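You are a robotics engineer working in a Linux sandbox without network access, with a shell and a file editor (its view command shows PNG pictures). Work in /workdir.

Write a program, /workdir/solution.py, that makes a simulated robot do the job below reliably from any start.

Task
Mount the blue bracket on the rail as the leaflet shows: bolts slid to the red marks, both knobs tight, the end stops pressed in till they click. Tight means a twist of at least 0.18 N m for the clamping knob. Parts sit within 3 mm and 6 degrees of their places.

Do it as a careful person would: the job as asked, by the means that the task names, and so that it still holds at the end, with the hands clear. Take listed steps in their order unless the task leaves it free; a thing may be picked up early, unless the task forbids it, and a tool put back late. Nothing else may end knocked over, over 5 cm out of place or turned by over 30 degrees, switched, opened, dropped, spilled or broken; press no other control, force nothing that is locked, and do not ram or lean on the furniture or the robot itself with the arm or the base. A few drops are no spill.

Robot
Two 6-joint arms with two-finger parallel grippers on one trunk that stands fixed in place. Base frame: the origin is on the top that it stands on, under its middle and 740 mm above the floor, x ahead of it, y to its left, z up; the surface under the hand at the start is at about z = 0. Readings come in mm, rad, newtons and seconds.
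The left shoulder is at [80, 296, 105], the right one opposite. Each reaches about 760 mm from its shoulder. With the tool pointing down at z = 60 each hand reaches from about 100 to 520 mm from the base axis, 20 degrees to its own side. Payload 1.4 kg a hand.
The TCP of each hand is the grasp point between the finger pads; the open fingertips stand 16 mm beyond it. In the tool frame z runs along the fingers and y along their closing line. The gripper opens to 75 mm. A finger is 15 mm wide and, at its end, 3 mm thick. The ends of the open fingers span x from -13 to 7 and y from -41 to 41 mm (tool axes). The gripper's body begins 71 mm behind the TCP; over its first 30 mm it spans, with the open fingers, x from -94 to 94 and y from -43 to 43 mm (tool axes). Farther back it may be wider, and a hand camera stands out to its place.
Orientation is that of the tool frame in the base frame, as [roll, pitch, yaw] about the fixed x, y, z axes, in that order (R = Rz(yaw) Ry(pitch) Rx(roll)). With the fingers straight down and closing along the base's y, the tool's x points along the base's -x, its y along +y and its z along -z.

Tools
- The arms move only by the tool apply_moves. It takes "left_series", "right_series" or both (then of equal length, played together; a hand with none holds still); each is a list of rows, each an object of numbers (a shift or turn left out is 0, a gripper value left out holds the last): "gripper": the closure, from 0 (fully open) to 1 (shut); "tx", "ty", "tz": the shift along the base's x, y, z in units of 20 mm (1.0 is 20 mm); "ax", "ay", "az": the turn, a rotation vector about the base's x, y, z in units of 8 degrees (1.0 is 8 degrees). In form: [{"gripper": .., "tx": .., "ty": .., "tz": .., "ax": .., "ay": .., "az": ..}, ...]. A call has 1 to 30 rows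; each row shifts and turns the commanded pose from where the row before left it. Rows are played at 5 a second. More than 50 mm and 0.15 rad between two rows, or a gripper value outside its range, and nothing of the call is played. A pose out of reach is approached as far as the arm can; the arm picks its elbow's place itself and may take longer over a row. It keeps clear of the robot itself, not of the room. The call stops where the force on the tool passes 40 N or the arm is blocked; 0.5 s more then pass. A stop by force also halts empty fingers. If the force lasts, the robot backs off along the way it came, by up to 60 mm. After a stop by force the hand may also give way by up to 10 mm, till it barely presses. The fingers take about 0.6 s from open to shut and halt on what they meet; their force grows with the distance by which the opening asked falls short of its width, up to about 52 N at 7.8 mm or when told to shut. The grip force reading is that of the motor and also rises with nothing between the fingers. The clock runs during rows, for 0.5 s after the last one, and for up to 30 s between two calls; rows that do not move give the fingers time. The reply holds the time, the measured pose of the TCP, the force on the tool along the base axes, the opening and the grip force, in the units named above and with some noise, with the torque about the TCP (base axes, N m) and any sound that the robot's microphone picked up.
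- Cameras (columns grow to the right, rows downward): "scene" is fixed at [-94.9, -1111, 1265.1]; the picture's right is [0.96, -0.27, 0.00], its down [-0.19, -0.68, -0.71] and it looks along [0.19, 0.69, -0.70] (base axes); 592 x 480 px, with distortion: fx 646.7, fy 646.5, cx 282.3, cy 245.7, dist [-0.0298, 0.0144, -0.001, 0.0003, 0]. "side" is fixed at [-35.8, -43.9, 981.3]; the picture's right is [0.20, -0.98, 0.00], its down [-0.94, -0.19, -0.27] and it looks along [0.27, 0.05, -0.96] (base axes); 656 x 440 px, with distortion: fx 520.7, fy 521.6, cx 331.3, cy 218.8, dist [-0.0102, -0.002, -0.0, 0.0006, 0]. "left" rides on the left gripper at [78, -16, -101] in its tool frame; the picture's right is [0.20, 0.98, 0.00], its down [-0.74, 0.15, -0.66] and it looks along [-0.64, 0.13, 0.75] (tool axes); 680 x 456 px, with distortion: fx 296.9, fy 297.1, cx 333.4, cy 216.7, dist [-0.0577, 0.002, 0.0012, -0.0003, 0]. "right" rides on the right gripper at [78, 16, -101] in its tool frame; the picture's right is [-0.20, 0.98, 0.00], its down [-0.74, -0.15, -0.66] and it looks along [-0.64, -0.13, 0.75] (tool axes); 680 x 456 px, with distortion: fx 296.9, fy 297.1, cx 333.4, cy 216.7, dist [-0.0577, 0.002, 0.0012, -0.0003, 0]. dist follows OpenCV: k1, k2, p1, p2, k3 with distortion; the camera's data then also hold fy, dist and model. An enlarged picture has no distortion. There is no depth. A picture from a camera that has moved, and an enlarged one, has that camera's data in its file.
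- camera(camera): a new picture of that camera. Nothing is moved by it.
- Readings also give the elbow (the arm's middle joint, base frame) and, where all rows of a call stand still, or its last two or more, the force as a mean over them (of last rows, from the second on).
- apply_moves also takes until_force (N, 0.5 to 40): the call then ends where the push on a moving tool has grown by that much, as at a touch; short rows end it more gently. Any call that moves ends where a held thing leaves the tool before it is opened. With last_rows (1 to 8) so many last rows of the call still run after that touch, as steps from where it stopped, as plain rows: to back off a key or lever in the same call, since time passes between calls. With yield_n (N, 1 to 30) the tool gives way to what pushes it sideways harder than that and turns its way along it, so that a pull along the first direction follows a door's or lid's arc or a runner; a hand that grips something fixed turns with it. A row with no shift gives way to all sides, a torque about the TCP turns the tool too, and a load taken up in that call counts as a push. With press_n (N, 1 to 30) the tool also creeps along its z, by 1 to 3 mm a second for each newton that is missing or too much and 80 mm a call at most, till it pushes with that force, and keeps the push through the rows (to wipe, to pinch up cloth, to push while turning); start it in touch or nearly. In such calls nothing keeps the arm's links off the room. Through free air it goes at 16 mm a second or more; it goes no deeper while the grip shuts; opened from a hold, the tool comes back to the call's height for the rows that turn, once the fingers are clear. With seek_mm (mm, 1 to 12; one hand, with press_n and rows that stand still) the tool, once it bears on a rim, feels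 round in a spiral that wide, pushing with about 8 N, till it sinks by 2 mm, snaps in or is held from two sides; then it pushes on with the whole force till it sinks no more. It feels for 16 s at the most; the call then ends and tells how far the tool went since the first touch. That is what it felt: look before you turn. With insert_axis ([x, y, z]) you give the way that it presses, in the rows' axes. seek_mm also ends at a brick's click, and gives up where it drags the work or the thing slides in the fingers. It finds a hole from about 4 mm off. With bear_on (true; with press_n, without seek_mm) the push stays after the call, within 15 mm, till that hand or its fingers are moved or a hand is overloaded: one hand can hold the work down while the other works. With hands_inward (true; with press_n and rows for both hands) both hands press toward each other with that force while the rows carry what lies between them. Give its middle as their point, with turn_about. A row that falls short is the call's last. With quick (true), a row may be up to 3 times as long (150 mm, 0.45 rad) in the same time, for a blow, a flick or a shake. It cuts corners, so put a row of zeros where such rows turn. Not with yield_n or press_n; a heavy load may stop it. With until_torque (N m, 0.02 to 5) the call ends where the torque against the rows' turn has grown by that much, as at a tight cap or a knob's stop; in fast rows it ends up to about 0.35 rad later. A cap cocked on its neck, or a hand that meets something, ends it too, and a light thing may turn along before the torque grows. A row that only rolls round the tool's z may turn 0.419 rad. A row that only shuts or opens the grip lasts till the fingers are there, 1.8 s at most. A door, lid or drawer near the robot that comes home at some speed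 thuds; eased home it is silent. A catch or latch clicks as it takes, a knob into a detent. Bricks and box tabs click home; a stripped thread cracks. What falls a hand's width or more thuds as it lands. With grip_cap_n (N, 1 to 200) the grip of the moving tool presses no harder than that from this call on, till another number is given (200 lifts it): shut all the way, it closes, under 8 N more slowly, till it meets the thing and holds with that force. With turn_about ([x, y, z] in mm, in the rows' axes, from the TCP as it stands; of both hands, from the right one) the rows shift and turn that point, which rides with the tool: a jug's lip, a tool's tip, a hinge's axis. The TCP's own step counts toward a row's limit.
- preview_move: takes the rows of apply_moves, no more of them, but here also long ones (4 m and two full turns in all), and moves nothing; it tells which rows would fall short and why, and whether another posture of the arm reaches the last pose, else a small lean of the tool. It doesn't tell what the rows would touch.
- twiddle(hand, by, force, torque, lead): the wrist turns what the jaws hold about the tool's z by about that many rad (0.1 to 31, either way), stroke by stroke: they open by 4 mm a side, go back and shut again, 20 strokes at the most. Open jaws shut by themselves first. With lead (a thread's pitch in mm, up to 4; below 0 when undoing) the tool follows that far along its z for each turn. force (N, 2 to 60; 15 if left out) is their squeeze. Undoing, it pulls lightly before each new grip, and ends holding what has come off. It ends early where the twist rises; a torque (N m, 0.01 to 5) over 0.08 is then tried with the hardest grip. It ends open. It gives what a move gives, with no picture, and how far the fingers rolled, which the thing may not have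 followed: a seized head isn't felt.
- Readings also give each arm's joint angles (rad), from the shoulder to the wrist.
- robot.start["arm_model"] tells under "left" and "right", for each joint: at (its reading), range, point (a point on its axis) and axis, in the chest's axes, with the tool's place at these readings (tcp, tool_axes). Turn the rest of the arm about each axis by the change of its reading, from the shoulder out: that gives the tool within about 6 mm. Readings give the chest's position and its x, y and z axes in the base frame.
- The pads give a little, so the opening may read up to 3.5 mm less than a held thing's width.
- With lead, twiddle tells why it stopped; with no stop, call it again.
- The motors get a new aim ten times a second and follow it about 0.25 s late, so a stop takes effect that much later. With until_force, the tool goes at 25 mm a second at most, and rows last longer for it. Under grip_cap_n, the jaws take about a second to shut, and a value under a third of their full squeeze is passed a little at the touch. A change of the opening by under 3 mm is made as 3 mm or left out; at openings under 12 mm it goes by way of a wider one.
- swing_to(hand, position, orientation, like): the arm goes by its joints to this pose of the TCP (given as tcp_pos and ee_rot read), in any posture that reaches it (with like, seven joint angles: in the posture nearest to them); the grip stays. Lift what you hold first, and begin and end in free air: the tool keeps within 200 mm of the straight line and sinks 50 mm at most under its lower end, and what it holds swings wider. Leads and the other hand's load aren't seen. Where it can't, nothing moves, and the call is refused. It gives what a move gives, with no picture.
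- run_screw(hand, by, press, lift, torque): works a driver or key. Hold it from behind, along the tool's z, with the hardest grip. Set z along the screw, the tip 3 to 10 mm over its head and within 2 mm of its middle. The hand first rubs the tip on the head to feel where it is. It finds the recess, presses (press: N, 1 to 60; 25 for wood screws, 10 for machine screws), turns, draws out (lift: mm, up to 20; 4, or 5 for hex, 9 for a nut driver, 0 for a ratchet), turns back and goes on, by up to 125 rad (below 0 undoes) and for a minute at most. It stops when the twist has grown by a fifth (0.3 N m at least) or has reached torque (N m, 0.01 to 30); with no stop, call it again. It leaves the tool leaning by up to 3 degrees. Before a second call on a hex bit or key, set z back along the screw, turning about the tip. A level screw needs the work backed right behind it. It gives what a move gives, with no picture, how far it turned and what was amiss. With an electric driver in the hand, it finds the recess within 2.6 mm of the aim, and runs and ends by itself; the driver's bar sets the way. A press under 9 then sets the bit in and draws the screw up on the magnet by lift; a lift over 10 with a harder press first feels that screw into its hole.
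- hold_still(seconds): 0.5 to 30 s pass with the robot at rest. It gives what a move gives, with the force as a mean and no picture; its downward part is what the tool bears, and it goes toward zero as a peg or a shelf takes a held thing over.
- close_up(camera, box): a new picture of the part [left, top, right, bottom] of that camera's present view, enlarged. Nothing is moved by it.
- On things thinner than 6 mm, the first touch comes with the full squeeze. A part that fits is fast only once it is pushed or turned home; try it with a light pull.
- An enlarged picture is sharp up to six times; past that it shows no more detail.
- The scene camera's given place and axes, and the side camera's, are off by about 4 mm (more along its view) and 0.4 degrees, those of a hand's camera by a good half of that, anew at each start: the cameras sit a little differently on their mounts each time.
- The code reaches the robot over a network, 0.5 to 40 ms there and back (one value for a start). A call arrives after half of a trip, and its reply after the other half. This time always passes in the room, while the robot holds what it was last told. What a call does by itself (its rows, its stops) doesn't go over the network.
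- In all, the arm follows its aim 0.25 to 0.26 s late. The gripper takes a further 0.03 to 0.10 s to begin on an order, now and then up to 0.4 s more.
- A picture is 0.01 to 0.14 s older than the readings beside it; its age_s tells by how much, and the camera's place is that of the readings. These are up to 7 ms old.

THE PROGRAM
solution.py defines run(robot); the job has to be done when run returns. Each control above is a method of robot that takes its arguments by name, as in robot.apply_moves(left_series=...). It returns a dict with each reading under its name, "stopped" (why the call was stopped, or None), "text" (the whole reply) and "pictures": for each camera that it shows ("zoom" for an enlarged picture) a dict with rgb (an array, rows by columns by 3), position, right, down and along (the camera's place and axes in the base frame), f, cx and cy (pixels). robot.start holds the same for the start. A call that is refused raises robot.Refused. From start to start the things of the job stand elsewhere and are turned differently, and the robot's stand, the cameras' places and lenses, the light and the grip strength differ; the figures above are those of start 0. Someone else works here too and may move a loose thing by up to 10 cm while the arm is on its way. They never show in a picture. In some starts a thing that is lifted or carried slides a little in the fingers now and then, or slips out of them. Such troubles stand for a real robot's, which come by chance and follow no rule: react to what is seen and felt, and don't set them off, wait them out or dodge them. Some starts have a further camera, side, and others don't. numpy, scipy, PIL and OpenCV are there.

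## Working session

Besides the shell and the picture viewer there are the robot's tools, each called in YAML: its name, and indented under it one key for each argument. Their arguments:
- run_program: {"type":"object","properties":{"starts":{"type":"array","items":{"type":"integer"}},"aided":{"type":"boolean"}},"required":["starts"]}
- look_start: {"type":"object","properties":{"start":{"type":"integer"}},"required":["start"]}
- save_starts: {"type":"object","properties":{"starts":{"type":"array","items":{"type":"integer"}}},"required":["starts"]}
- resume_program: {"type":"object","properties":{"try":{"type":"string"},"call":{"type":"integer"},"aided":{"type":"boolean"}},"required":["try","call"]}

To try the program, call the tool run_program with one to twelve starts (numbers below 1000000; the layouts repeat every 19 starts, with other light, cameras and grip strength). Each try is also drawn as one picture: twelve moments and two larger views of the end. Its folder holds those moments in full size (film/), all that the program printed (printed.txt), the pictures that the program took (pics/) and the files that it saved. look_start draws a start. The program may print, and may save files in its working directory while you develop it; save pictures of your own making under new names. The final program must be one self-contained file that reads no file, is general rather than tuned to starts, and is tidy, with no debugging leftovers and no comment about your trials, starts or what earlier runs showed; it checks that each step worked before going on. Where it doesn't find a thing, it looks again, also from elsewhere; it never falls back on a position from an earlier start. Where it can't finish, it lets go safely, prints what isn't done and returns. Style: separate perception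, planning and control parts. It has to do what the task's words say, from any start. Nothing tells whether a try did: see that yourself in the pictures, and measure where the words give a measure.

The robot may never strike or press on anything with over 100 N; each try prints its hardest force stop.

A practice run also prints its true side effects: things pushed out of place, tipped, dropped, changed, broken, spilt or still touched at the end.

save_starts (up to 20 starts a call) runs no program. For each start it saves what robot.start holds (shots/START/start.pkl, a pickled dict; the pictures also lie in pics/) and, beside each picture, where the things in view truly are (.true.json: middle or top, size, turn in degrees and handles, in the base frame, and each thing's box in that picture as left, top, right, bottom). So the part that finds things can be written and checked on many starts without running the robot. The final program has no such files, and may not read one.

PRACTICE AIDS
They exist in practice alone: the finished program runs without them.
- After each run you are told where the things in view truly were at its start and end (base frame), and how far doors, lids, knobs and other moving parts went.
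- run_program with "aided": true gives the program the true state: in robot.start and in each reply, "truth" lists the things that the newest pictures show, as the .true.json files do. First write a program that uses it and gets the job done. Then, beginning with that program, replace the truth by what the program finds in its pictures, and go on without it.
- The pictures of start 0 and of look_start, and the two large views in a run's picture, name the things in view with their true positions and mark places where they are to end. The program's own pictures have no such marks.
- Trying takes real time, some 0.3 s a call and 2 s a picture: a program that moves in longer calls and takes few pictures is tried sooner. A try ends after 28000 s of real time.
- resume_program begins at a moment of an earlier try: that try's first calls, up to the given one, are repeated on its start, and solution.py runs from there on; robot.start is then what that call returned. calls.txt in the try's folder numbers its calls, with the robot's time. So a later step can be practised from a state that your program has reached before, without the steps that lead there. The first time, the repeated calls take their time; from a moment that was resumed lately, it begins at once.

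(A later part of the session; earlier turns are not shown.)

```bash
cd /workdir; python3 -c "
import json,glob,os
for s in range(8,19):
    things={}
    cams=[]
    for f in sorted(glob.glob(f'shots/{s}/pics/*.true.json')):
        cams.append(os.path.basename(f)[4:-10])
        for t in json.load(open(f))['things']:
            things[(t['name'],tuple(t.get('centre',[0])))]=t
    print('== start',s,cams)
    for k in sorted(things):
        t=things[k]
        print('   %-18s'%t['name'],t.get('centre'),t.get('size'),t.get('yaw'),t.get('tilt'),t.get('foot_top_z'), {k:v for k,v in t.items() if k not in ('name','centre','size','yaw','tilt','foot_top_z','box')})
"
```

```text
== start 8 ['left', 'right', 'scene', 'side']
   angle bracket      [296.0, -122.0, 35.0] [116.0, 52.0, 46.0] -91.0 0 [12.0, 58.0] {}
   blue cloth         [135.0, -582.0, 20.0] None None None None {'corners': [[220.0, -542.0, 9.0], [154.0, -443.0, 17.0], [20.0, -597.0, 11.0], [43.0, -705.0, 2.0]], 'top_z': 60.0, 'own_corners': [[141.0, -462.0, 1.0], [179.0, -574.0, 3.0], [58.0, -640.0, 1.0], [79.0, -515.0, 1.0]], 'lies_open': 0.29}
   bracket board      [263.0, -157.0, 10.0] [210.0, 130.0, 20.0] -91.0 0 [0.0, 20.0] {}
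   clamping knob      [154.0, -60.0, 12.0] [32.0, 32.0, 24.0] 53.0 180 [0.0, 24.0] {}
   clamping knob      [223.0, -155.0, 24.0] [32.0, 32.0, 24.0] -91.0 0 [12.0, 36.0] {}
   end stop           [233.0, -231.0, 24.0] [14.0, 32.0, 22.0] -91.0 0 [13.0, 35.0] {}
   end stop           [345.0, -232.0, 7.0] [14.0, 32.0, 22.0] -6.0 90 [0.0, 14.0] {}
   gold washer        [263.0, 389.0, 23.0] [25.0, 24.0, 4.0] -70.0 0 [21.0, 25.0] {}
   gold washer        [287.0, 323.0, 23.0] [25.0, 24.0, 4.0] -70.0 0 [21.0, 25.0] {}
   rail leaflet       [531.0, 122.0, 133.0] [420.0, 193.0, 265.0] -88.0 0 [0.0, 265.0] {}
   short bolt board   [295.0, 390.0, 12.0] [200.0, 120.0, 24.0] -70.0 0 [0.0, 24.0] {}
   short slot bolt    [310.0, 433.0, 28.0] [13.0, 24.0, 32.0] 7.0 0 [12.0, 44.0] {}
   short slot bolt    [312.0, 478.0, 28.0] [13.0, 24.0, 32.0] -96.0 0 [12.0, 44.0] {}
   slotted rail       [242.0, 42.0, 27.0] [250.0, 85.0, 54.0] 176.0 0 [0.0, 54.0] {}
== start 9 ['left', 'right', 'scene', 'side']
   angle bracket      [297.0, -205.0, 35.0] [116.0, 52.0, 46.0] -90.0 0 [12.0, 58.0] {}
   bracket board      [265.0, -240.0, 10.0] [210.0, 130.0, 20.0] -90.0 0 [0.0, 20.0] {}
   clamping knob      [225.0, -171.0, 24.0] [32.0, 32.0, 24.0] -90.0 0 [12.0, 36.0] {}
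   clamping knob      [230.0, -261.0, 24.0] [32.0, 32.0, 24.0] 47.0 0 [12.0, 36.0] {}
   end stop           [237.0, -315.0, 24.0] [14.0, 32.0, 22.0] -90.0 0 [13.0, 35.0] {}
   end stop           [322.0, -305.0, 19.0] [14.0, 32.0, 22.0] 11.0 90 [12.0, 26.0] {}
   gold washer        [205.0, 254.0, 23.0] [25.0, 24.0, 4.0] -92.0 0 [21.0, 25.0] {}
   gold washer        [207.0, 324.0, 23.0] [25.0, 24.0, 4.0] -92.0 0 [21.0, 25.0] {}
   rail leaflet       [544.0, 32.0, 133.0] [420.0, 193.0, 265.0] -87.0 0 [0.0, 265.0] {}
   short bolt board   [237.0, 313.0, 12.0] [200.0, 120.0, 24.0] -92.0 0 [0.0, 24.0] {}
   short slot bolt    [277.0, 386.0, 28.0] [13.0, 24.0, 32.0] 77.0 0 [12.0, 44.0] {}
   short slot bolt    [294.0, 244.0, 28.0] [13.0, 24.0, 32.0] -92.0 0 [12.0, 44.0] {}
   slotted rail       [197.0, 31.0, 27.0] [250.0, 85.0, 54.0] -4.0 0 [0.0, 54.0] {}
== start 10 ['left', 'right', 'scene', 'side']
   angle bracket      [288.0, -193.0, 35.0] [116.0, 52.0, 46.0] 73.0 0 [12.0, 58.0] {}
   bracket board      [215.0, -240.0, 10.0] [210.0, 130.0, 20.0] -90.0 0 [0.0, 20.0] {}
   clamping knob      [175.0, -171.0, 24.0] [32.0, 32.0, 24.0] -90.0 0 [12.0, 36.0] {}
   clamping knob      [185.0, -226.0, 24.0] [32.0, 32.0, 24.0] 149.0 0 [12.0, 36.0] {}
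   end stop           [187.0, -315.0, 24.0] [14.0, 32.0, 22.0] -90.0 0 [13.0, 35.0] {}
   end stop           [288.0, -307.0, 15.0] [14.0, 32.0, 22.0] 0.0 90 [0.0, 30.0] {}
   gold washer        [182.0, 327.0, 23.0] [25.0, 24.0, 4.0] -83.0 0 [21.0, 25.0] {}
   gold washer        [190.0, 258.0, 23.0] [25.0, 24.0, 4.0] -83.0 0 [21.0, 25.0] {}
   rail leaflet       [527.0, -2.0, 133.0] [420.0, 193.0, 265.0] -86.0 0 [0.0, 265.0] {}
   short bolt board   [213.0, 321.0, 12.0] [200.0, 120.0, 24.0] -83.0 0 [0.0, 24.0] {}
   short slot bolt    [236.0, 395.0, 28.0] [13.0, 24.0, 32.0] -170.0 0 [12.0, 44.0] {}
   short slot bolt    [271.0, 310.0, 28.0] [13.0, 24.0, 32.0] 152.0 0 [12.0, 44.0] {}
   slotted rail       [200.0, -19.0, 27.0] [250.0, 85.0, 54.0] 170.0 0 [0.0, 54.0] {}
== start 11 ['left', 'right', 'scene', 'side']
   angle bracket      [320.0, -130.0, 35.0] [116.0, 52.0, 46.0] 45.0 0 [12.0, 58.0] {}
   blue cloth         [135.0, -632.0, 20.0] None None None None {'corners': [[220.0, -592.0, 9.0], [154.0, -493.0, 17.0], [20.0, -647.0, 11.0], [43.0, -755.0, 2.0]], 'top_z': 60.0, 'own_corners': [[141.0, -512.0, 1.0], [179.0, -624.0, 3.0], [58.0, -690.0, 1.0], [79.0, -565.0, 1.0]], 'lies_open': 0.29}
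   bracket board      [265.0, -190.0, 10.0] [210.0, 130.0, 20.0] -90.0 0 [0.0, 20.0] {}
   clamping knob      [209.0, -91.0, 24.0] [32.0, 32.0, 24.0] -95.0 0 [12.0, 36.0] {}
   clamping knob      [225.0, -189.0, 24.0] [32.0, 32.0, 24.0] -90.0 0 [12.0, 36.0] {}
   end stop           [237.0, -265.0, 24.0] [14.0, 32.0, 22.0] -90.0 0 [13.0, 35.0] {}
   end stop           [326.0, -262.0, 19.0] [14.0, 32.0, 22.0] 18.0 90 [12.0, 26.0] {}
   gold washer        [232.0, 324.0, 23.0] [25.0, 24.0, 4.0] -79.0 0 [21.0, 25.0] {}
   gold washer        [245.0, 255.0, 23.0] [25.0, 24.0, 4.0] -79.0 0 [21.0, 25.0] {}
   rail leaflet       [576.0, 96.0, 133.0] [420.0, 193.0, 265.0] -91.0 0 [0.0, 265.0] {}
   short bolt board   [263.0, 320.0, 12.0] [200.0, 120.0, 24.0] -79.0 0 [0.0, 24.0] {}
   short slot bolt    [212.0, 405.0, 28.0] [13.0, 24.0, 32.0] -167.0 0 [12.0, 44.0] {}
   short slot bolt    [327.0, 246.0, 28.0] [13.0, 24.0, 32.0] -158.0 0 [12.0, 44.0] {}
   slotted rail       [273.0, 28.0, 27.0] [250.0, 85.0, 54.0] 14.0 0 [0.0, 54.0] {}
== start 12 ['left', 'right', 'scene', 'side']
   angle bracket      [297.0, -205.0, 35.0] [116.0, 52.0, 46.0] -90.0 0 [12.0, 58.0] {}
   bracket board      [265.0, -240.0, 10.0] [210.0, 130.0, 20.0] -90.0 0 [0.0, 20.0] {}
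   clamping knob      [190.0, -149.0, 12.0] [32.0, 32.0, 24.0] -155.0 3 [-1.0, 26.0] {}
   clamping knob      [225.0, -239.0, 24.0] [32.0, 32.0, 24.0] -90.0 0 [12.0, 36.0] {}
   end stop           [237.0, -315.0, 24.0] [14.0, 32.0, 22.0] -90.0 0 [13.0, 35.0] {}
   end stop           [297.0, -315.0, 24.0] [14.0, 32.0, 22.0] -90.0 0 [13.0, 35.0] {}
   gold washer        [222.0, 225.0, 23.0] [25.0, 24.0, 4.0] -100.0 0 [21.0, 25.0] {}
   gold washer        [234.0, 294.0, 23.0] [25.0, 24.0, 4.0] -100.0 0 [21.0, 25.0] {}
   rail leaflet       [554.0, 33.0, 133.0] [420.0, 193.0, 265.0] -87.0 0 [0.0, 265.0] {}
   short bolt board   [262.0, 279.0, 12.0] [200.0, 120.0, 24.0] -100.0 0 [0.0, 24.0] {}
   short slot bolt    [284.0, 329.0, 28.0] [13.0, 24.0, 32.0] 172.0 0 [12.0, 44.0] {}
   short slot bolt    [289.0, 185.0, 28.0] [13.0, 24.0, 32.0] 91.0 0 [12.0, 44.0] {}
   slotted rail       [245.0, -14.0, 27.0] [250.0, 85.0, 54.0] 149.0 0 [0.0, 54.0] {}
== start 13 ['left', 'right', 'scene', 'side']
   angle bracket      [325.0, -260.0, 35.0] [116.0, 52.0, 46.0] 139.0 0 [12.0, 58.0] {}
   bracket board      [265.0, -290.0, 10.0] [210.0, 130.0, 20.0] -90.0 0 [0.0, 20.0] {}
   clamping knob      [184.0, -192.0, 15.0] [32.0, 32.0, 24.0] -90.0 90 [-4.0, 35.0] {}
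   clamping knob      [225.0, -289.0, 24.0] [32.0, 32.0, 24.0] -90.0 0 [12.0, 36.0] {}
   end stop           [237.0, -365.0, 24.0] [14.0, 32.0, 22.0] -90.0 0 [13.0, 35.0] {}
   end stop           [297.0, -365.0, 24.0] [14.0, 32.0, 22.0] -90.0 0 [13.0, 35.0] {}
   gold washer        [238.0, 246.0, 23.0] [25.0, 24.0, 4.0] -87.0 0 [21.0, 25.0] {}
   gold washer        [242.0, 176.0, 23.0] [25.0, 24.0, 4.0] -87.0 0 [21.0, 25.0] {}
   rail leaflet       [532.0, -20.0, 133.0] [420.0, 193.0, 265.0] -99.0 0 [0.0, 265.0] {}
   short bolt board   [269.0, 238.0, 12.0] [200.0, 120.0, 24.0] -87.0 0 [0.0, 24.0] {}
   short slot bolt    [223.0, 111.0, 6.0] [13.0, 24.0, 32.0] -90.0 94 [-2.0, 13.0] {}
   short slot bolt    [326.0, 254.0, 28.0] [13.0, 24.0, 32.0] 96.0 0 [12.0, 44.0] {}
   slotted rail       [236.0, 40.0, 27.0] [250.0, 85.0, 54.0] -4.0 0 [0.0, 54.0] {}
== start 14 ['left', 'right', 'scene', 'side']
   angle bracket      [297.0, -205.0, 35.0] [116.0, 52.0, 46.0] -90.0 0 [12.0, 58.0] {}
   bracket board      [265.0, -240.0, 10.0] [210.0, 130.0, 20.0] -90.0 0 [0.0, 20.0] {}
   clamping knob      [208.0, -182.0, 24.0] [32.0, 32.0, 24.0] -92.0 0 [12.0, 36.0] {}
   clamping knob      [225.0, -239.0, 24.0] [32.0, 32.0, 24.0] -90.0 0 [12.0, 36.0] {}
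   end stop           [237.0, -315.0, 24.0] [14.0, 32.0, 22.0] -90.0 0 [13.0, 35.0] {}
   end stop           [297.0, -315.0, 24.0] [14.0, 32.0, 22.0] -90.0 0 [13.0, 35.0] {}
   gold washer        [225.0, 215.0, 23.0] [25.0, 24.0, 4.0] -95.0 0 [21.0, 25.0] {}
   gold washer        [231.0, 285.0, 23.0] [25.0, 24.0, 4.0] -95.0 0 [21.0, 25.0] {}
   rail leaflet       [554.0, 100.0, 133.0] [420.0, 193.0, 265.0] -87.0 0 [0.0, 265.0] {}
   short bolt board   [261.0, 272.0, 12.0] [200.0, 120.0, 24.0] -95.0 0 [0.0, 24.0] {}
   short slot bolt    [258.0, 322.0, 28.0] [13.0, 24.0, 32.0] -139.0 0 [12.0, 44.0] {}
   short slot bolt    [261.0, 362.0, 28.0] [13.0, 24.0, 32.0] -140.0 0 [12.0, 44.0] {}
   slotted rail       [279.0, -21.0, 27.0] [250.0, 85.0, 54.0] -179.0 0 [0.0, 54.0] {}
== start 15 ['left', 'right', 'scene', 'side']
   angle bracket      [247.0, -224.0, 35.0] [116.0, 52.0, 46.0] -111.0 0 [12.0, 58.0] {}
   bracket board      [215.0, -240.0, 10.0] [210.0, 130.0, 20.0] -90.0 0 [0.0, 20.0] {}
   clamping knob      [88.0, -148.0, 12.0] [32.0, 32.0, 24.0] 131.0 180 [0.0, 24.0] {}
   clamping knob      [175.0, -239.0, 24.0] [32.0, 32.0, 24.0] -90.0 0 [12.0, 36.0] {}
   end stop           [187.0, -315.0, 24.0] [14.0, 32.0, 22.0] -90.0 0 [13.0, 35.0] {}
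   end stop           [247.0, -315.0, 24.0] [14.0, 32.0, 22.0] -90.0 0 [13.0, 35.0] {}
   gold washer        [180.0, 225.0, 23.0] [25.0, 24.0, 4.0] -90.0 0 [21.0, 25.0] {}
   gold washer        [180.0, 295.0, 23.0] [25.0, 24.0, 4.0] -90.0 0 [21.0, 25.0] {}
   rail leaflet       [513.0, 101.0, 133.0] [420.0, 193.0, 265.0] -97.0 0 [0.0, 265.0] {}
   short bolt board   [210.0, 285.0, 12.0] [200.0, 120.0, 24.0] -90.0 0 [0.0, 24.0] {}
   short slot bolt    [171.0, 423.0, 9.0] [13.0, 24.0, 32.0] 12.0 107 [-7.0, 25.0] {}
   short slot bolt    [263.0, 324.0, 28.0] [13.0, 24.0, 32.0] -163.0 0 [12.0, 44.0] {}
   slotted rail       [196.0, 116.0, 27.0] [250.0, 85.0, 54.0] -4.0 0 [0.0, 54.0] {}
== start 16 ['left', 'right', 'scene', 'side']
   angle bracket      [350.0, -234.0, 32.0] [116.0, 52.0, 46.0] 128.0 10 [0.0, 64.0] {}
   bracket board      [265.0, -290.0, 10.0] [210.0, 130.0, 20.0] -90.0 0 [0.0, 20.0] {}
   clamping knob      [225.0, -289.0, 24.0] [32.0, 32.0, 24.0] -90.0 0 [12.0, 36.0] {}
   clamping knob      [225.0, -221.0, 24.0] [32.0, 32.0, 24.0] -90.0 0 [12.0, 36.0] {}
   end stop           [237.0, -365.0, 24.0] [14.0, 32.0, 22.0] -90.0 0 [13.0, 35.0] {}
   end stop           [297.0, -365.0, 24.0] [14.0, 32.0, 22.0] -90.0 0 [13.0, 35.0] {}
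   gold washer        [207.0, 274.0, 23.0] [25.0, 24.0, 4.0] -76.0 0 [21.0, 25.0] {}
   gold washer        [224.0, 206.0, 23.0] [25.0, 24.0, 4.0] -76.0 0 [21.0, 25.0] {}
   rail leaflet       [542.0, 43.0, 133.0] [420.0, 193.0, 265.0] -92.0 0 [0.0, 265.0] {}
   short bolt board   [238.0, 271.0, 12.0] [200.0, 120.0, 24.0] -76.0 0 [0.0, 24.0] {}
   short slot bolt    [268.0, 344.0, 28.0] [13.0, 24.0, 32.0] 110.0 0 [12.0, 44.0] {}
   short slot bolt    [302.0, 187.0, 28.0] [13.0, 24.0, 32.0] 99.0 0 [12.0, 44.0] {}
   slotted rail       [237.0, 2.0, 27.0] [250.0, 85.0, 54.0] -33.0 0 [0.0, 54.0] {}
== start 17 ['left', 'right', 'scene', 'side']
   angle bracket      [308.0, -195.0, 35.0] [116.0, 52.0, 46.0] 85.0 0 [12.0, 58.0] {}
   bracket board      [265.0, -240.0, 10.0] [210.0, 130.0, 20.0] -90.0 0 [0.0, 20.0] {}
   clamping knob      [186.0, -178.0, 15.0] [32.0, 32.0, 24.0] 90.0 90 [-4.0, 35.0] {}
   clamping knob      [225.0, -239.0, 24.0] [32.0, 32.0, 24.0] -90.0 0 [12.0, 36.0] {}
   end stop           [237.0, -315.0, 24.0] [14.0, 32.0, 22.0] -90.0 0 [13.0, 35.0] {}
   end stop           [297.0, -315.0, 24.0] [14.0, 32.0, 22.0] -90.0 0 [13.0, 35.0] {}
   gold washer        [191.0, 218.0, 23.0] [25.0, 24.0, 4.0] -107.0 0 [21.0, 25.0] {}
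   gold washer        [212.0, 285.0, 23.0] [25.0, 24.0, 4.0] -107.0 0 [21.0, 25.0] {}
   rail leaflet       [555.0, 80.0, 133.0] [420.0, 193.0, 265.0] -99.0 0 [0.0, 265.0] {}
   short bolt board   [237.0, 267.0, 12.0] [200.0, 120.0, 24.0] -107.0 0 [0.0, 24.0] {}
   short slot bolt    [218.0, 328.0, 28.0] [13.0, 24.0, 32.0] 104.0 0 [12.0, 44.0] {}
   short slot bolt    [302.0, 347.0, 28.0] [13.0, 24.0, 32.0] 74.0 0 [12.0, 44.0] {}
   slotted rail       [225.0, 5.0, 27.0] [250.0, 85.0, 54.0] -50.0 0 [0.0, 54.0] {}
== start 18 ['left', 'right', 'scene', 'side']
   angle bracket      [297.0, -205.0, 35.0] [116.0, 52.0, 46.0] -90.0 0 [12.0, 58.0] {}
   bracket board      [265.0, -240.0, 10.0] [210.0, 130.0, 20.0] -90.0 0 [0.0, 20.0] {}
   clamping knob      [225.0, -239.0, 24.0] [32.0, 32.0, 24.0] -90.0 0 [12.0, 36.0] {}
   clamping knob      [225.0, -171.0, 24.0] [32.0, 32.0, 24.0] -90.0 0 [12.0, 36.0] {}
   end stop           [237.0, -315.0, 24.0] [14.0, 32.0, 22.0] -90.0 0 [13.0, 35.0] {}
   end stop           [348.0, -294.0, 11.0] [14.0, 32.0, 22.0] 25.0 0 [0.0, 22.0] {}
   gold washer        [207.0, 252.0, 23.0] [25.0, 24.0, 4.0] -109.0 0 [21.0, 25.0] {}
   gold washer        [229.0, 318.0, 23.0] [25.0, 24.0, 4.0] -109.0 0 [21.0, 25.0] {}
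   rail leaflet       [505.0, 44.0, 133.0] [420.0, 193.0, 265.0] -75.0 0 [0.0, 265.0] {}
   short bolt board   [255.0, 299.0, 12.0] [200.0, 120.0, 24.0] -109.0 0 [0.0, 24.0] {}
   short slot bolt    [257.0, 158.0, 6.0] [13.0, 24.0, 32.0] -109.0 94 [-2.0, 13.0] {}
   short slot bolt    [278.0, 255.0, 28.0] [13.0, 24.0, 32.0] -160.0 0 [12.0, 44.0] {}
   slotted rail       [204.0, 24.0, 27.0] [250.0, 85.0, 54.0] 67.0 0 [0.0, 54.0] {}
```

```bash
cd /workdir; mkdir -p tools view; cat > tools/mosaic.py <<'EOF'
import sys, cv2, numpy as np
def mosaic(imgs, cols, w=None, labels=None):
    if w: imgs=[cv2.resize(i,(w,int(i.shape[0]*w/i.shape[1])),interpolation=cv2.INTER_AREA if w<i.shape[1] else cv2.INTER_CUBIC) for i in imgs]
    H=max(i.shape[0] for i in imgs); W=max(i.shape[1] for i in imgs)
    rows=(len(imgs)+cols-1)//cols
    out=np.zeros((rows*H,cols*W,3),np.uint8)
    for k,i in enumerate(imgs):
        r,c=divmod(k,cols); out[r*H:r*H+i.shape[0],c*W:c*W+i.shape[1]]=i
        if labels: cv2.putText(out,str(labels[k]),(c*W+4,r*H+16),0,0.55,(0,255,255),2)
    return out
if __name__=='__main__':
    out,cols,w=sys.argv[1],int(sys.argv[2]),int(sys.argv[3]); fs=sys.argv[4:]
    import os
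    cv2.imwrite(out,mosaic([cv2.imread(f) for f in fs],cols,w,[os.path.basename(f)[:-4] if 'shots' not in f else f.split('/')[1] for f in fs]))
EOF
python3 tools/mosaic.py view/m.png 3 600 $(for s in 1 2 3 4 5 6 7 8 9; do echo shots/$s/pics/000_side.png; done)
cat > solution.py <<'EOF'
import numpy as np
def run(robot):
    r=robot.close_up(camera="side", box=[190,0,430,130])
    print(r['text'])
    print({k:v for k,v in r['pictures']['zoom'].items() if k!='rgb'}, r['pictures']['zoom']['rgb'].shape)
    r=robot.close_up(camera="side", box=[240,160,370,310])
    r=robot.close_up(camera="side", box=[390,170,530,280])
    r=robot.close_up(camera="side", box=[150,130,260,240])
    r=robot.close_up(camera="scene", box=[210,230,310,300])
    r=robot.close_up(camera="scene", box=[280,300,380,400])
    r=robot.close_up(camera="scene", box=[225,175,305,245])
    rows=[dict(tx=-1,ty=1,tz=0.5)]*8
    r=robot.apply_moves(left_series=rows)
    print(r['text'], r['pictures'].keys())
    r=robot.close_up(camera="scene", box=[300,120,460,280])
    r=robot.close_up(camera="side", box=[190,0,430,130])
EOF
```

```text
(no output)
```

run_program:
  starts: [0]

```text
start 0: the program ran to its end; ended at 2 s after 10 calls; force stops 0; side effects: none; picture: runs/002_start0/film.png
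truly, at the start (base frame, mm): slotted rail middle [198.0, 47.0, 27.0], turned 179.0 degrees; angle bracket middle [297.0, -205.0, 35.0], turned -90.0 degrees; short slot bolt middle [326.0, 322.0, 28.0], turned 74.0 degrees; gold washer middle [226.0, 305.0, 23.0], turned -111.0 degrees; short slot bolt middle [286.0, 302.0, 28.0], turned -78.0 degrees; gold washer middle [201.0, 239.0, 23.0], turned -111.0 degrees; clamping knob middle [209.0, -149.0, 24.0], turned -54.0 degrees; end stop middle [237.0, -315.0, 24.0], turned -90.0 degrees; clamping knob middle [236.0, -262.0, 24.0], turned 109.0 degrees; end stop middle [297.0, -315.0, 24.0], turned -90.0 degrees; rail leaflet middle [540.0, 120.0, 133.0], turned -74.0 degrees; bracket board middle [265.0, -240.0, 10.0], turned -90.0 degrees; short bolt board middle [250.0, 285.0, 12.0], turned -111.0 degrees
truly, at the end (base frame, mm): slotted rail middle [198.0, 47.0, 27.0], turned 179.0 degrees; angle bracket middle [297.0, -205.0, 35.0], turned -90.0 degrees; short slot bolt middle [326.0, 322.0, 28.0], turned 74.0 degrees; gold washer middle [226.0, 305.0, 23.0], turned -111.0 degrees; short slot bolt middle [286.0, 302.0, 28.0], turned -78.0 degrees; gold washer middle [201.0, 239.0, 23.0], turned -111.0 degrees; clamping knob middle [209.0, -149.0, 24.0], turned -54.0 degrees; end stop middle [237.0, -315.0, 24.0], turned -90.0 degrees; clamping knob middle [236.0, -262.0, 24.0], turned 109.0 degrees; end stop middle [297.0, -315.0, 24.0], turned -90.0 degrees; short bolt board middle [250.0, 285.0, 12.0], turned -111.0 degrees; bracket board middle [265.0, -240.0, 10.0], turned -90.0 degrees; rail leaflet middle [540.0, 120.0, 133.0], turned -74.0 degrees
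2.73 times; it has an f, cx and cy of its own
{'position': array([-35.8, -43.9, 981.3]), 'right': array([ 0.2019, -0.9794,  0.    ]), 'down': array([-0.9426, -0.1943, -0.2717]), 'along': array([ 0.2661,  0.0549, -0.9624]), 'f': 1419.5, 'cx': 386.6, 'cy': 617.9, 'age_s': 0.067} (444, 656, 3)
clock: 2.0
left_tcp_pos: [293.1, 319.7, 178.2]
left_ee_rot: [-3.132, 0.005, -3.138]
left_wrist_force: [3.0, -1.6, 1.7]
left_ft_torque: [0.05, -0.06, 0.02]
left_width: 75.0
left_grip_force: 0.0
left_joint angles: [-0.077, 0.037, 0.0, 1.576, 1.524, 1.562, -0.073]
left_elbow: [89.1, 301.8, 368.9]
left hand out of reach, approached as far as the arm can: row 6 (row 6: joint 4 at its end (1 is at the shoulder); short by 29.0 mm and 0.0 rad)
right_tcp_pos: [395.6, -293.7, 127.7]
right_ee_rot: [3.129, -0.014, 3.137]
right_wrist_force: [-0.4, 0.5, 0.3]
right_ft_torque: [0.03, 0.0, 0.01]
right_width: 75.0
right_grip_force: 0.0
right_joint angles: [0.01, 0.436, 0.0, 1.283, 1.436, 1.559, 0.016]
right_elbow: [191.9, -299.1, 343.9]
left joints allow a turn about the tool's z of: [1.396, -1.571]
chest position: [0.0, 0.1, 105.2]
chest axes: [[1.0, 0.0, 0.0], [0.0, 1.0, 0.0], [0.0, 0.0, 1.0]] dict_keys([])
```

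View /workdir/view/m.png

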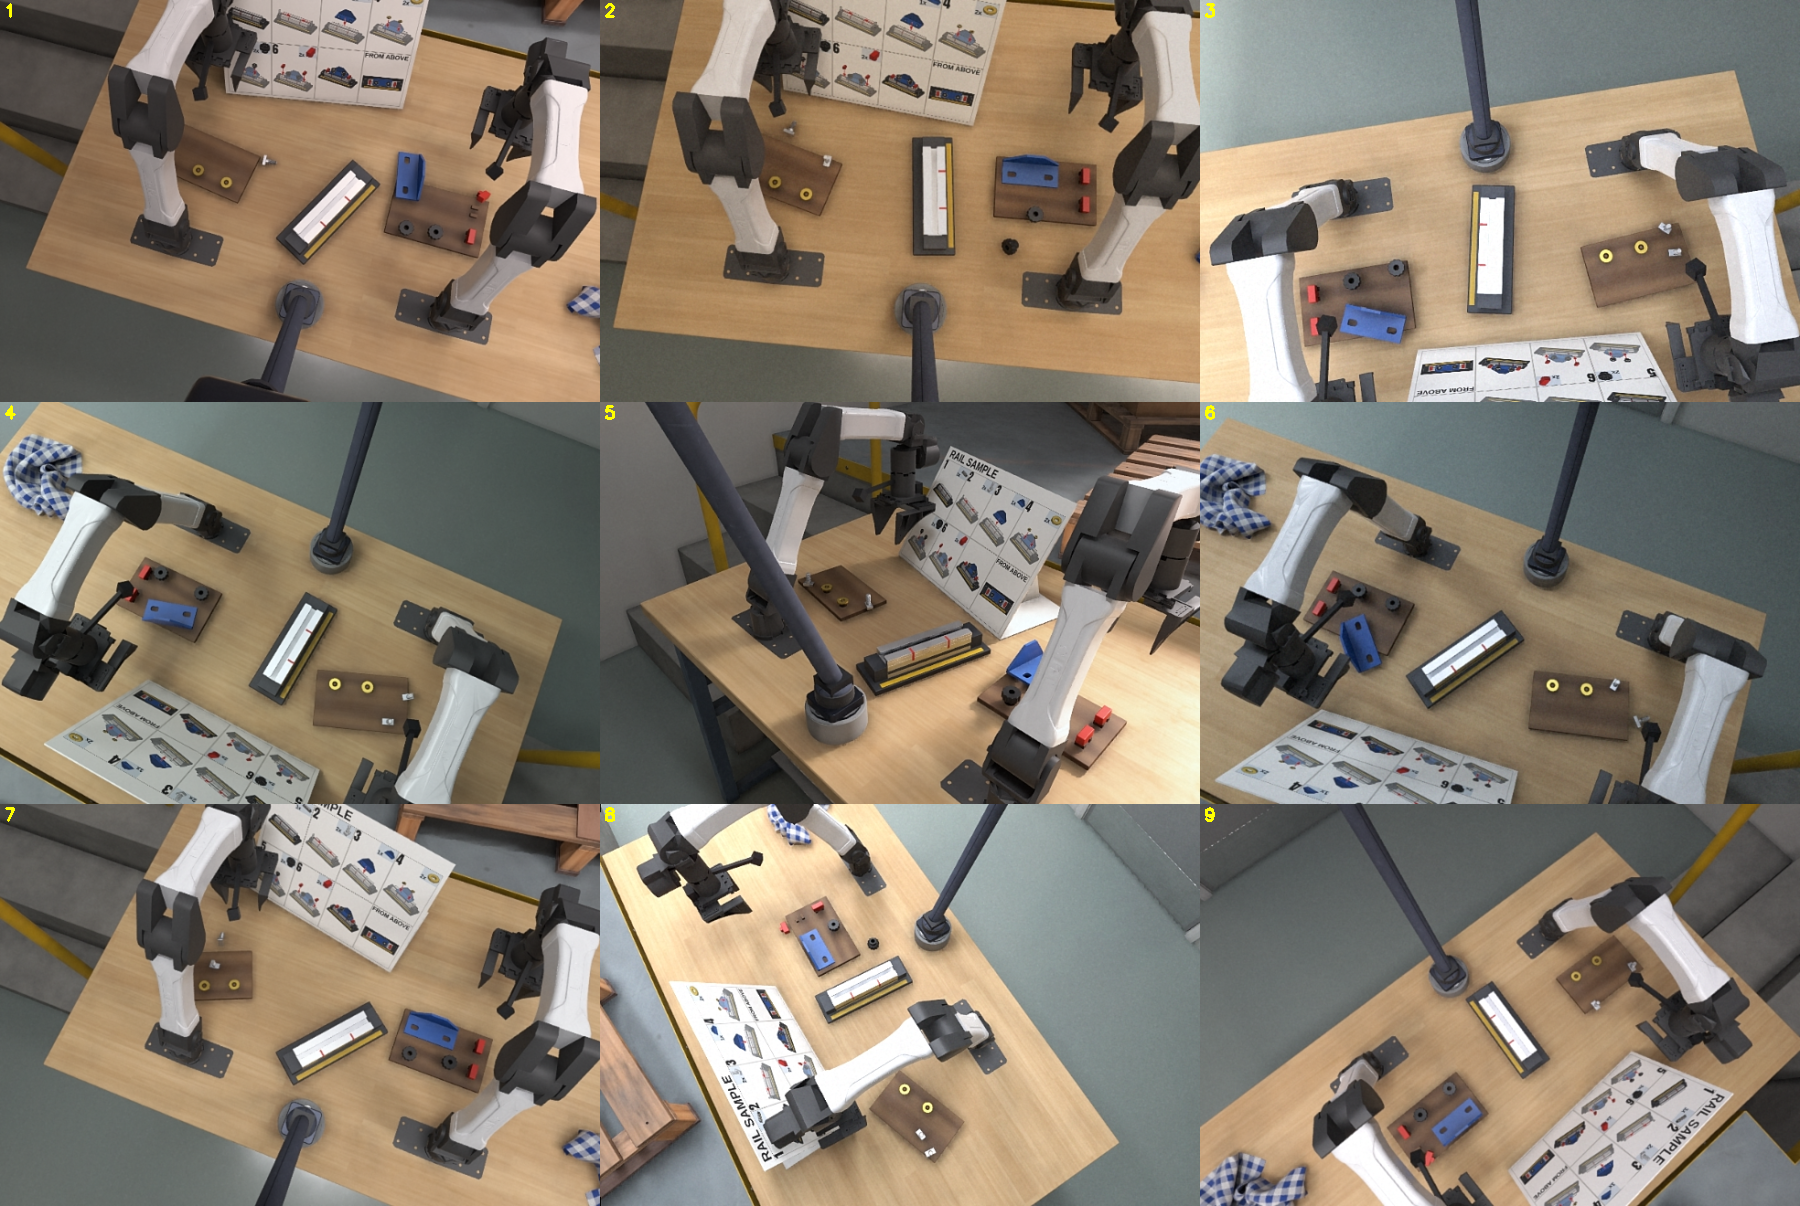

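```bash
cd /workdir; ls -R runs/002_start0 | head -60; cat runs/002_start0/calls.txt; python3 tools/mosaic.py view/m.png 3 656 runs/002_start0/pics/*zoom*.png
```

```text
runs/002_start0:
calls.txt
film
film.png
pics
printed.txt
solution.py

runs/002_start0/film:
00_0s.png
01_0s.png
02_0s.png
03_0s.png
04_0s.png
05_0s.png
06_2s.png
07_2s.png
08_2s.png
09_2s.png
10_2s.png
11_2s.png

runs/002_start0/pics:
000_left.json
000_left.png
000_right.json
000_right.png
000_scene.json
000_scene.png
000_side.json
000_side.png
001_zoom.json
001_zoom.png
002_zoom.json
002_zoom.png
003_zoom.json
003_zoom.png
004_zoom.json
004_zoom.png
005_zoom.json
005_zoom.png
006_zoom.json
006_zoom.png
007_zoom.json
007_zoom.png
009_zoom.json
009_zoom.png
010_zoom.json
010_zoom.png
1 0.1 s close_up
2 0.1 s close_up
3 0.1 s close_up
4 0.1 s close_up
5 0.2 s close_up
6 0.2 s close_up
7 0.2 s close_up
8 2.0 s apply_moves
9 2.0 s close_up
10 2.0 s close_up
```

View /workdir/view/m.png

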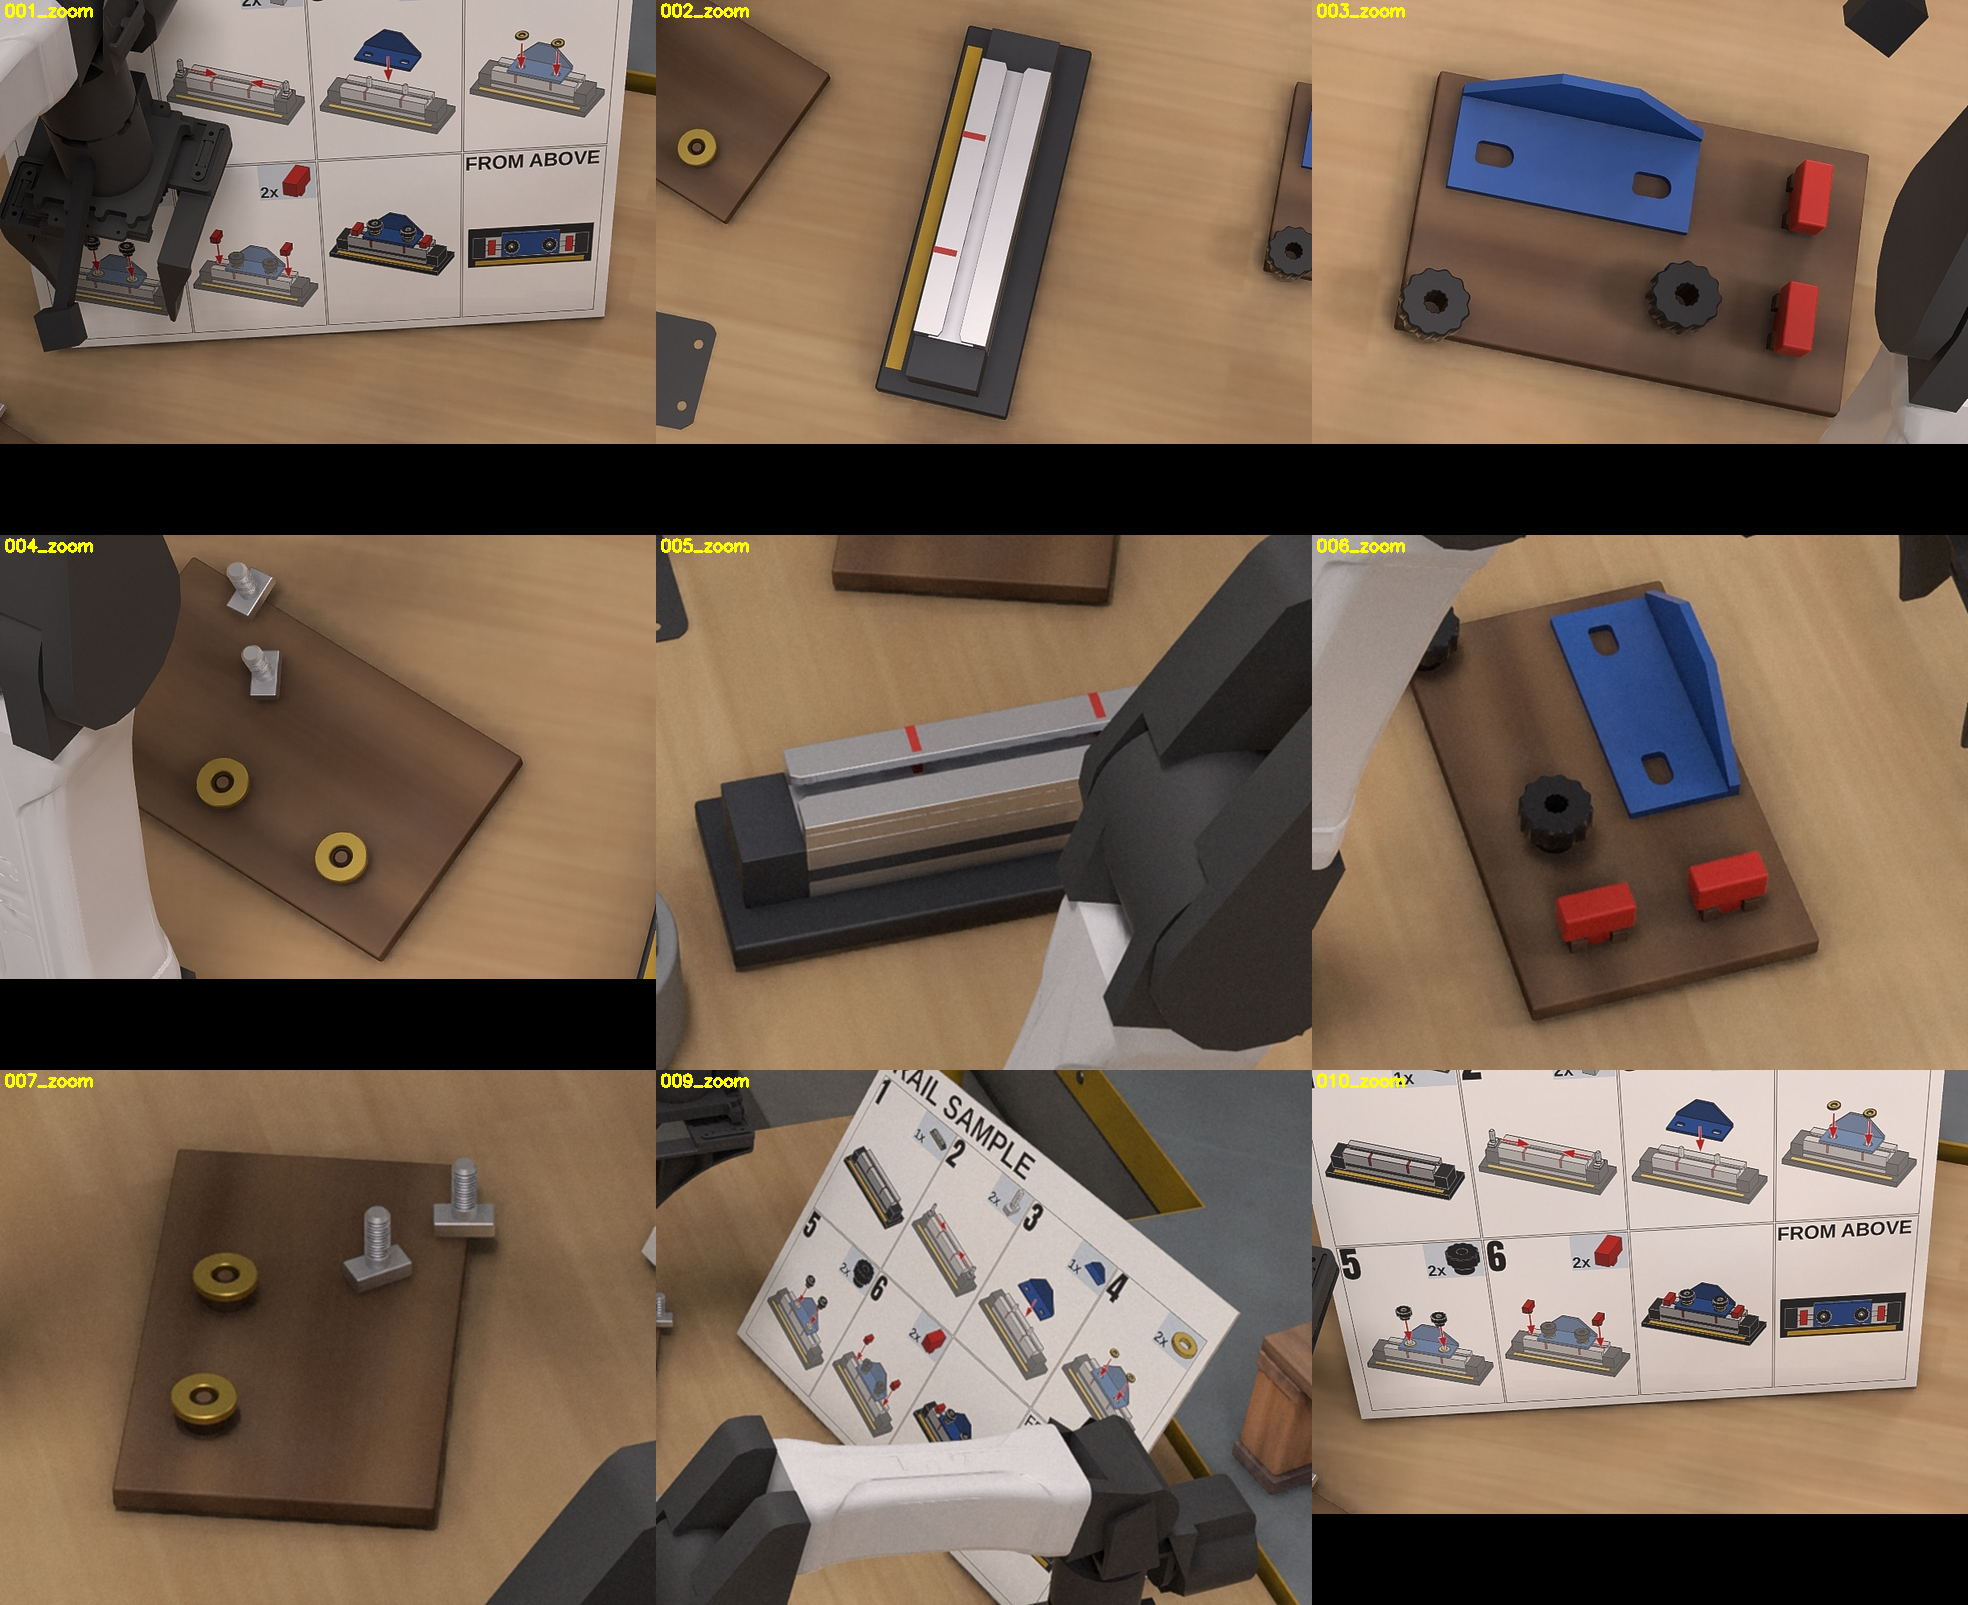

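```bash
cd /workdir; cat > solution.py <<'EOF'
import numpy as np
def run(robot):
    rows=[dict(tx=-1,ty=1,tz=0.3)]*5
    r=robot.apply_moves(left_series=rows)
    r=robot.camera(camera="side")
    for (x,y) in [(230,20),(280,20),(335,20),(385,20),(235,80),(285,80),(335,80),(385,80)]:
        r=robot.close_up(camera="side", box=[x-32,max(0,y-22),x+32,y+24])
EOF
```

```text
(no output)
```

run_program:
  starts: [0]

```text
start 0: the program ran to its end; ended at 2 s after 10 calls; force stops 0; side effects: none; picture: runs/003_start0/film.png
truly, at the start (base frame, mm): slotted rail middle [198.0, 47.0, 27.0], turned 179.0 degrees; angle bracket middle [297.0, -205.0, 35.0], turned -90.0 degrees; short slot bolt middle [326.0, 322.0, 28.0], turned 74.0 degrees; gold washer middle [226.0, 305.0, 23.0], turned -111.0 degrees; short slot bolt middle [286.0, 302.0, 28.0], turned -78.0 degrees; gold washer middle [201.0, 239.0, 23.0], turned -111.0 degrees; clamping knob middle [209.0, -149.0, 24.0], turned -54.0 degrees; end stop middle [237.0, -315.0, 24.0], turned -90.0 degrees; clamping knob middle [236.0, -262.0, 24.0], turned 109.0 degrees; end stop middle [297.0, -315.0, 24.0], turned -90.0 degrees; rail leaflet middle [540.0, 120.0, 133.0], turned -74.0 degrees; bracket board middle [265.0, -240.0, 10.0], turned -90.0 degrees; short bolt board middle [250.0, 285.0, 12.0], turned -111.0 degrees
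truly, at the end (base frame, mm): slotted rail middle [198.0, 47.0, 27.0], turned 179.0 degrees; angle bracket middle [297.0, -205.0, 35.0], turned -90.0 degrees; short slot bolt middle [326.0, 322.0, 28.0], turned 74.0 degrees; gold washer middle [226.0, 305.0, 23.0], turned -111.0 degrees; short slot bolt middle [286.0, 302.0, 28.0], turned -78.0 degrees; gold washer middle [201.0, 239.0, 23.0], turned -111.0 degrees; clamping knob middle [209.0, -149.0, 24.0], turned -54.0 degrees; end stop middle [237.0, -315.0, 24.0], turned -90.0 degrees; clamping knob middle [236.0, -262.0, 24.0], turned 109.0 degrees; end stop middle [297.0, -315.0, 24.0], turned -90.0 degrees; short bolt board middle [250.0, 285.0, 12.0], turned -111.0 degrees; bracket board middle [265.0, -240.0, 10.0], turned -90.0 degrees; rail leaflet middle [540.0, 120.0, 133.0], turned -74.0 degrees
```

look_start:
  start: 5

```text
clock: 0.0
left_tcp_pos: [398.4, 293.4, 109.6]
left_ee_rot: [-3.127, -0.004, -3.14]
left_wrist_force: [0.3, -0.8, -0.2]
left_ft_torque: [-0.03, 0.02, -0.03]
left_width: 74.9
left_grip_force: 0.2
left_joint angles: [0.01, 0.433, 0.0, 1.356, 1.354, 1.557, 0.012]
left_elbow: [190.9, 299.1, 344.9]
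right_tcp_pos: [397.6, -294.7, 125.0]
right_ee_rot: [3.129, -0.012, -3.128]
right_wrist_force: [-0.8, 0.9, 1.1]
right_ft_torque: [0.0, -0.02, 0.0]
right_width: 74.9
right_grip_force: 0.0
right_joint angles: [0.01, 0.442, 0.0, 1.286, 1.426, 1.559, -0.005]
right_elbow: [192.9, -299.2, 344.0]
chest position: [-0.2, 0.0, 105.0]
chest axes: [[1.0, 0.0, 0.0], [0.0, 1.0, 0.0], [0.0, 0.0, 1.0]]
pictures: runs/004_start5/pics/000_scene.png, runs/004_start5/pics/000_right.png, runs/004_start5/pics/000_left.png, runs/004_start5/pics/000_side.png
```

```bash
cd /workdir; python3 tools/mosaic.py view/m.png 3 656 runs/003_start0/pics/*zoom*.png
```

```text
(no output)
```

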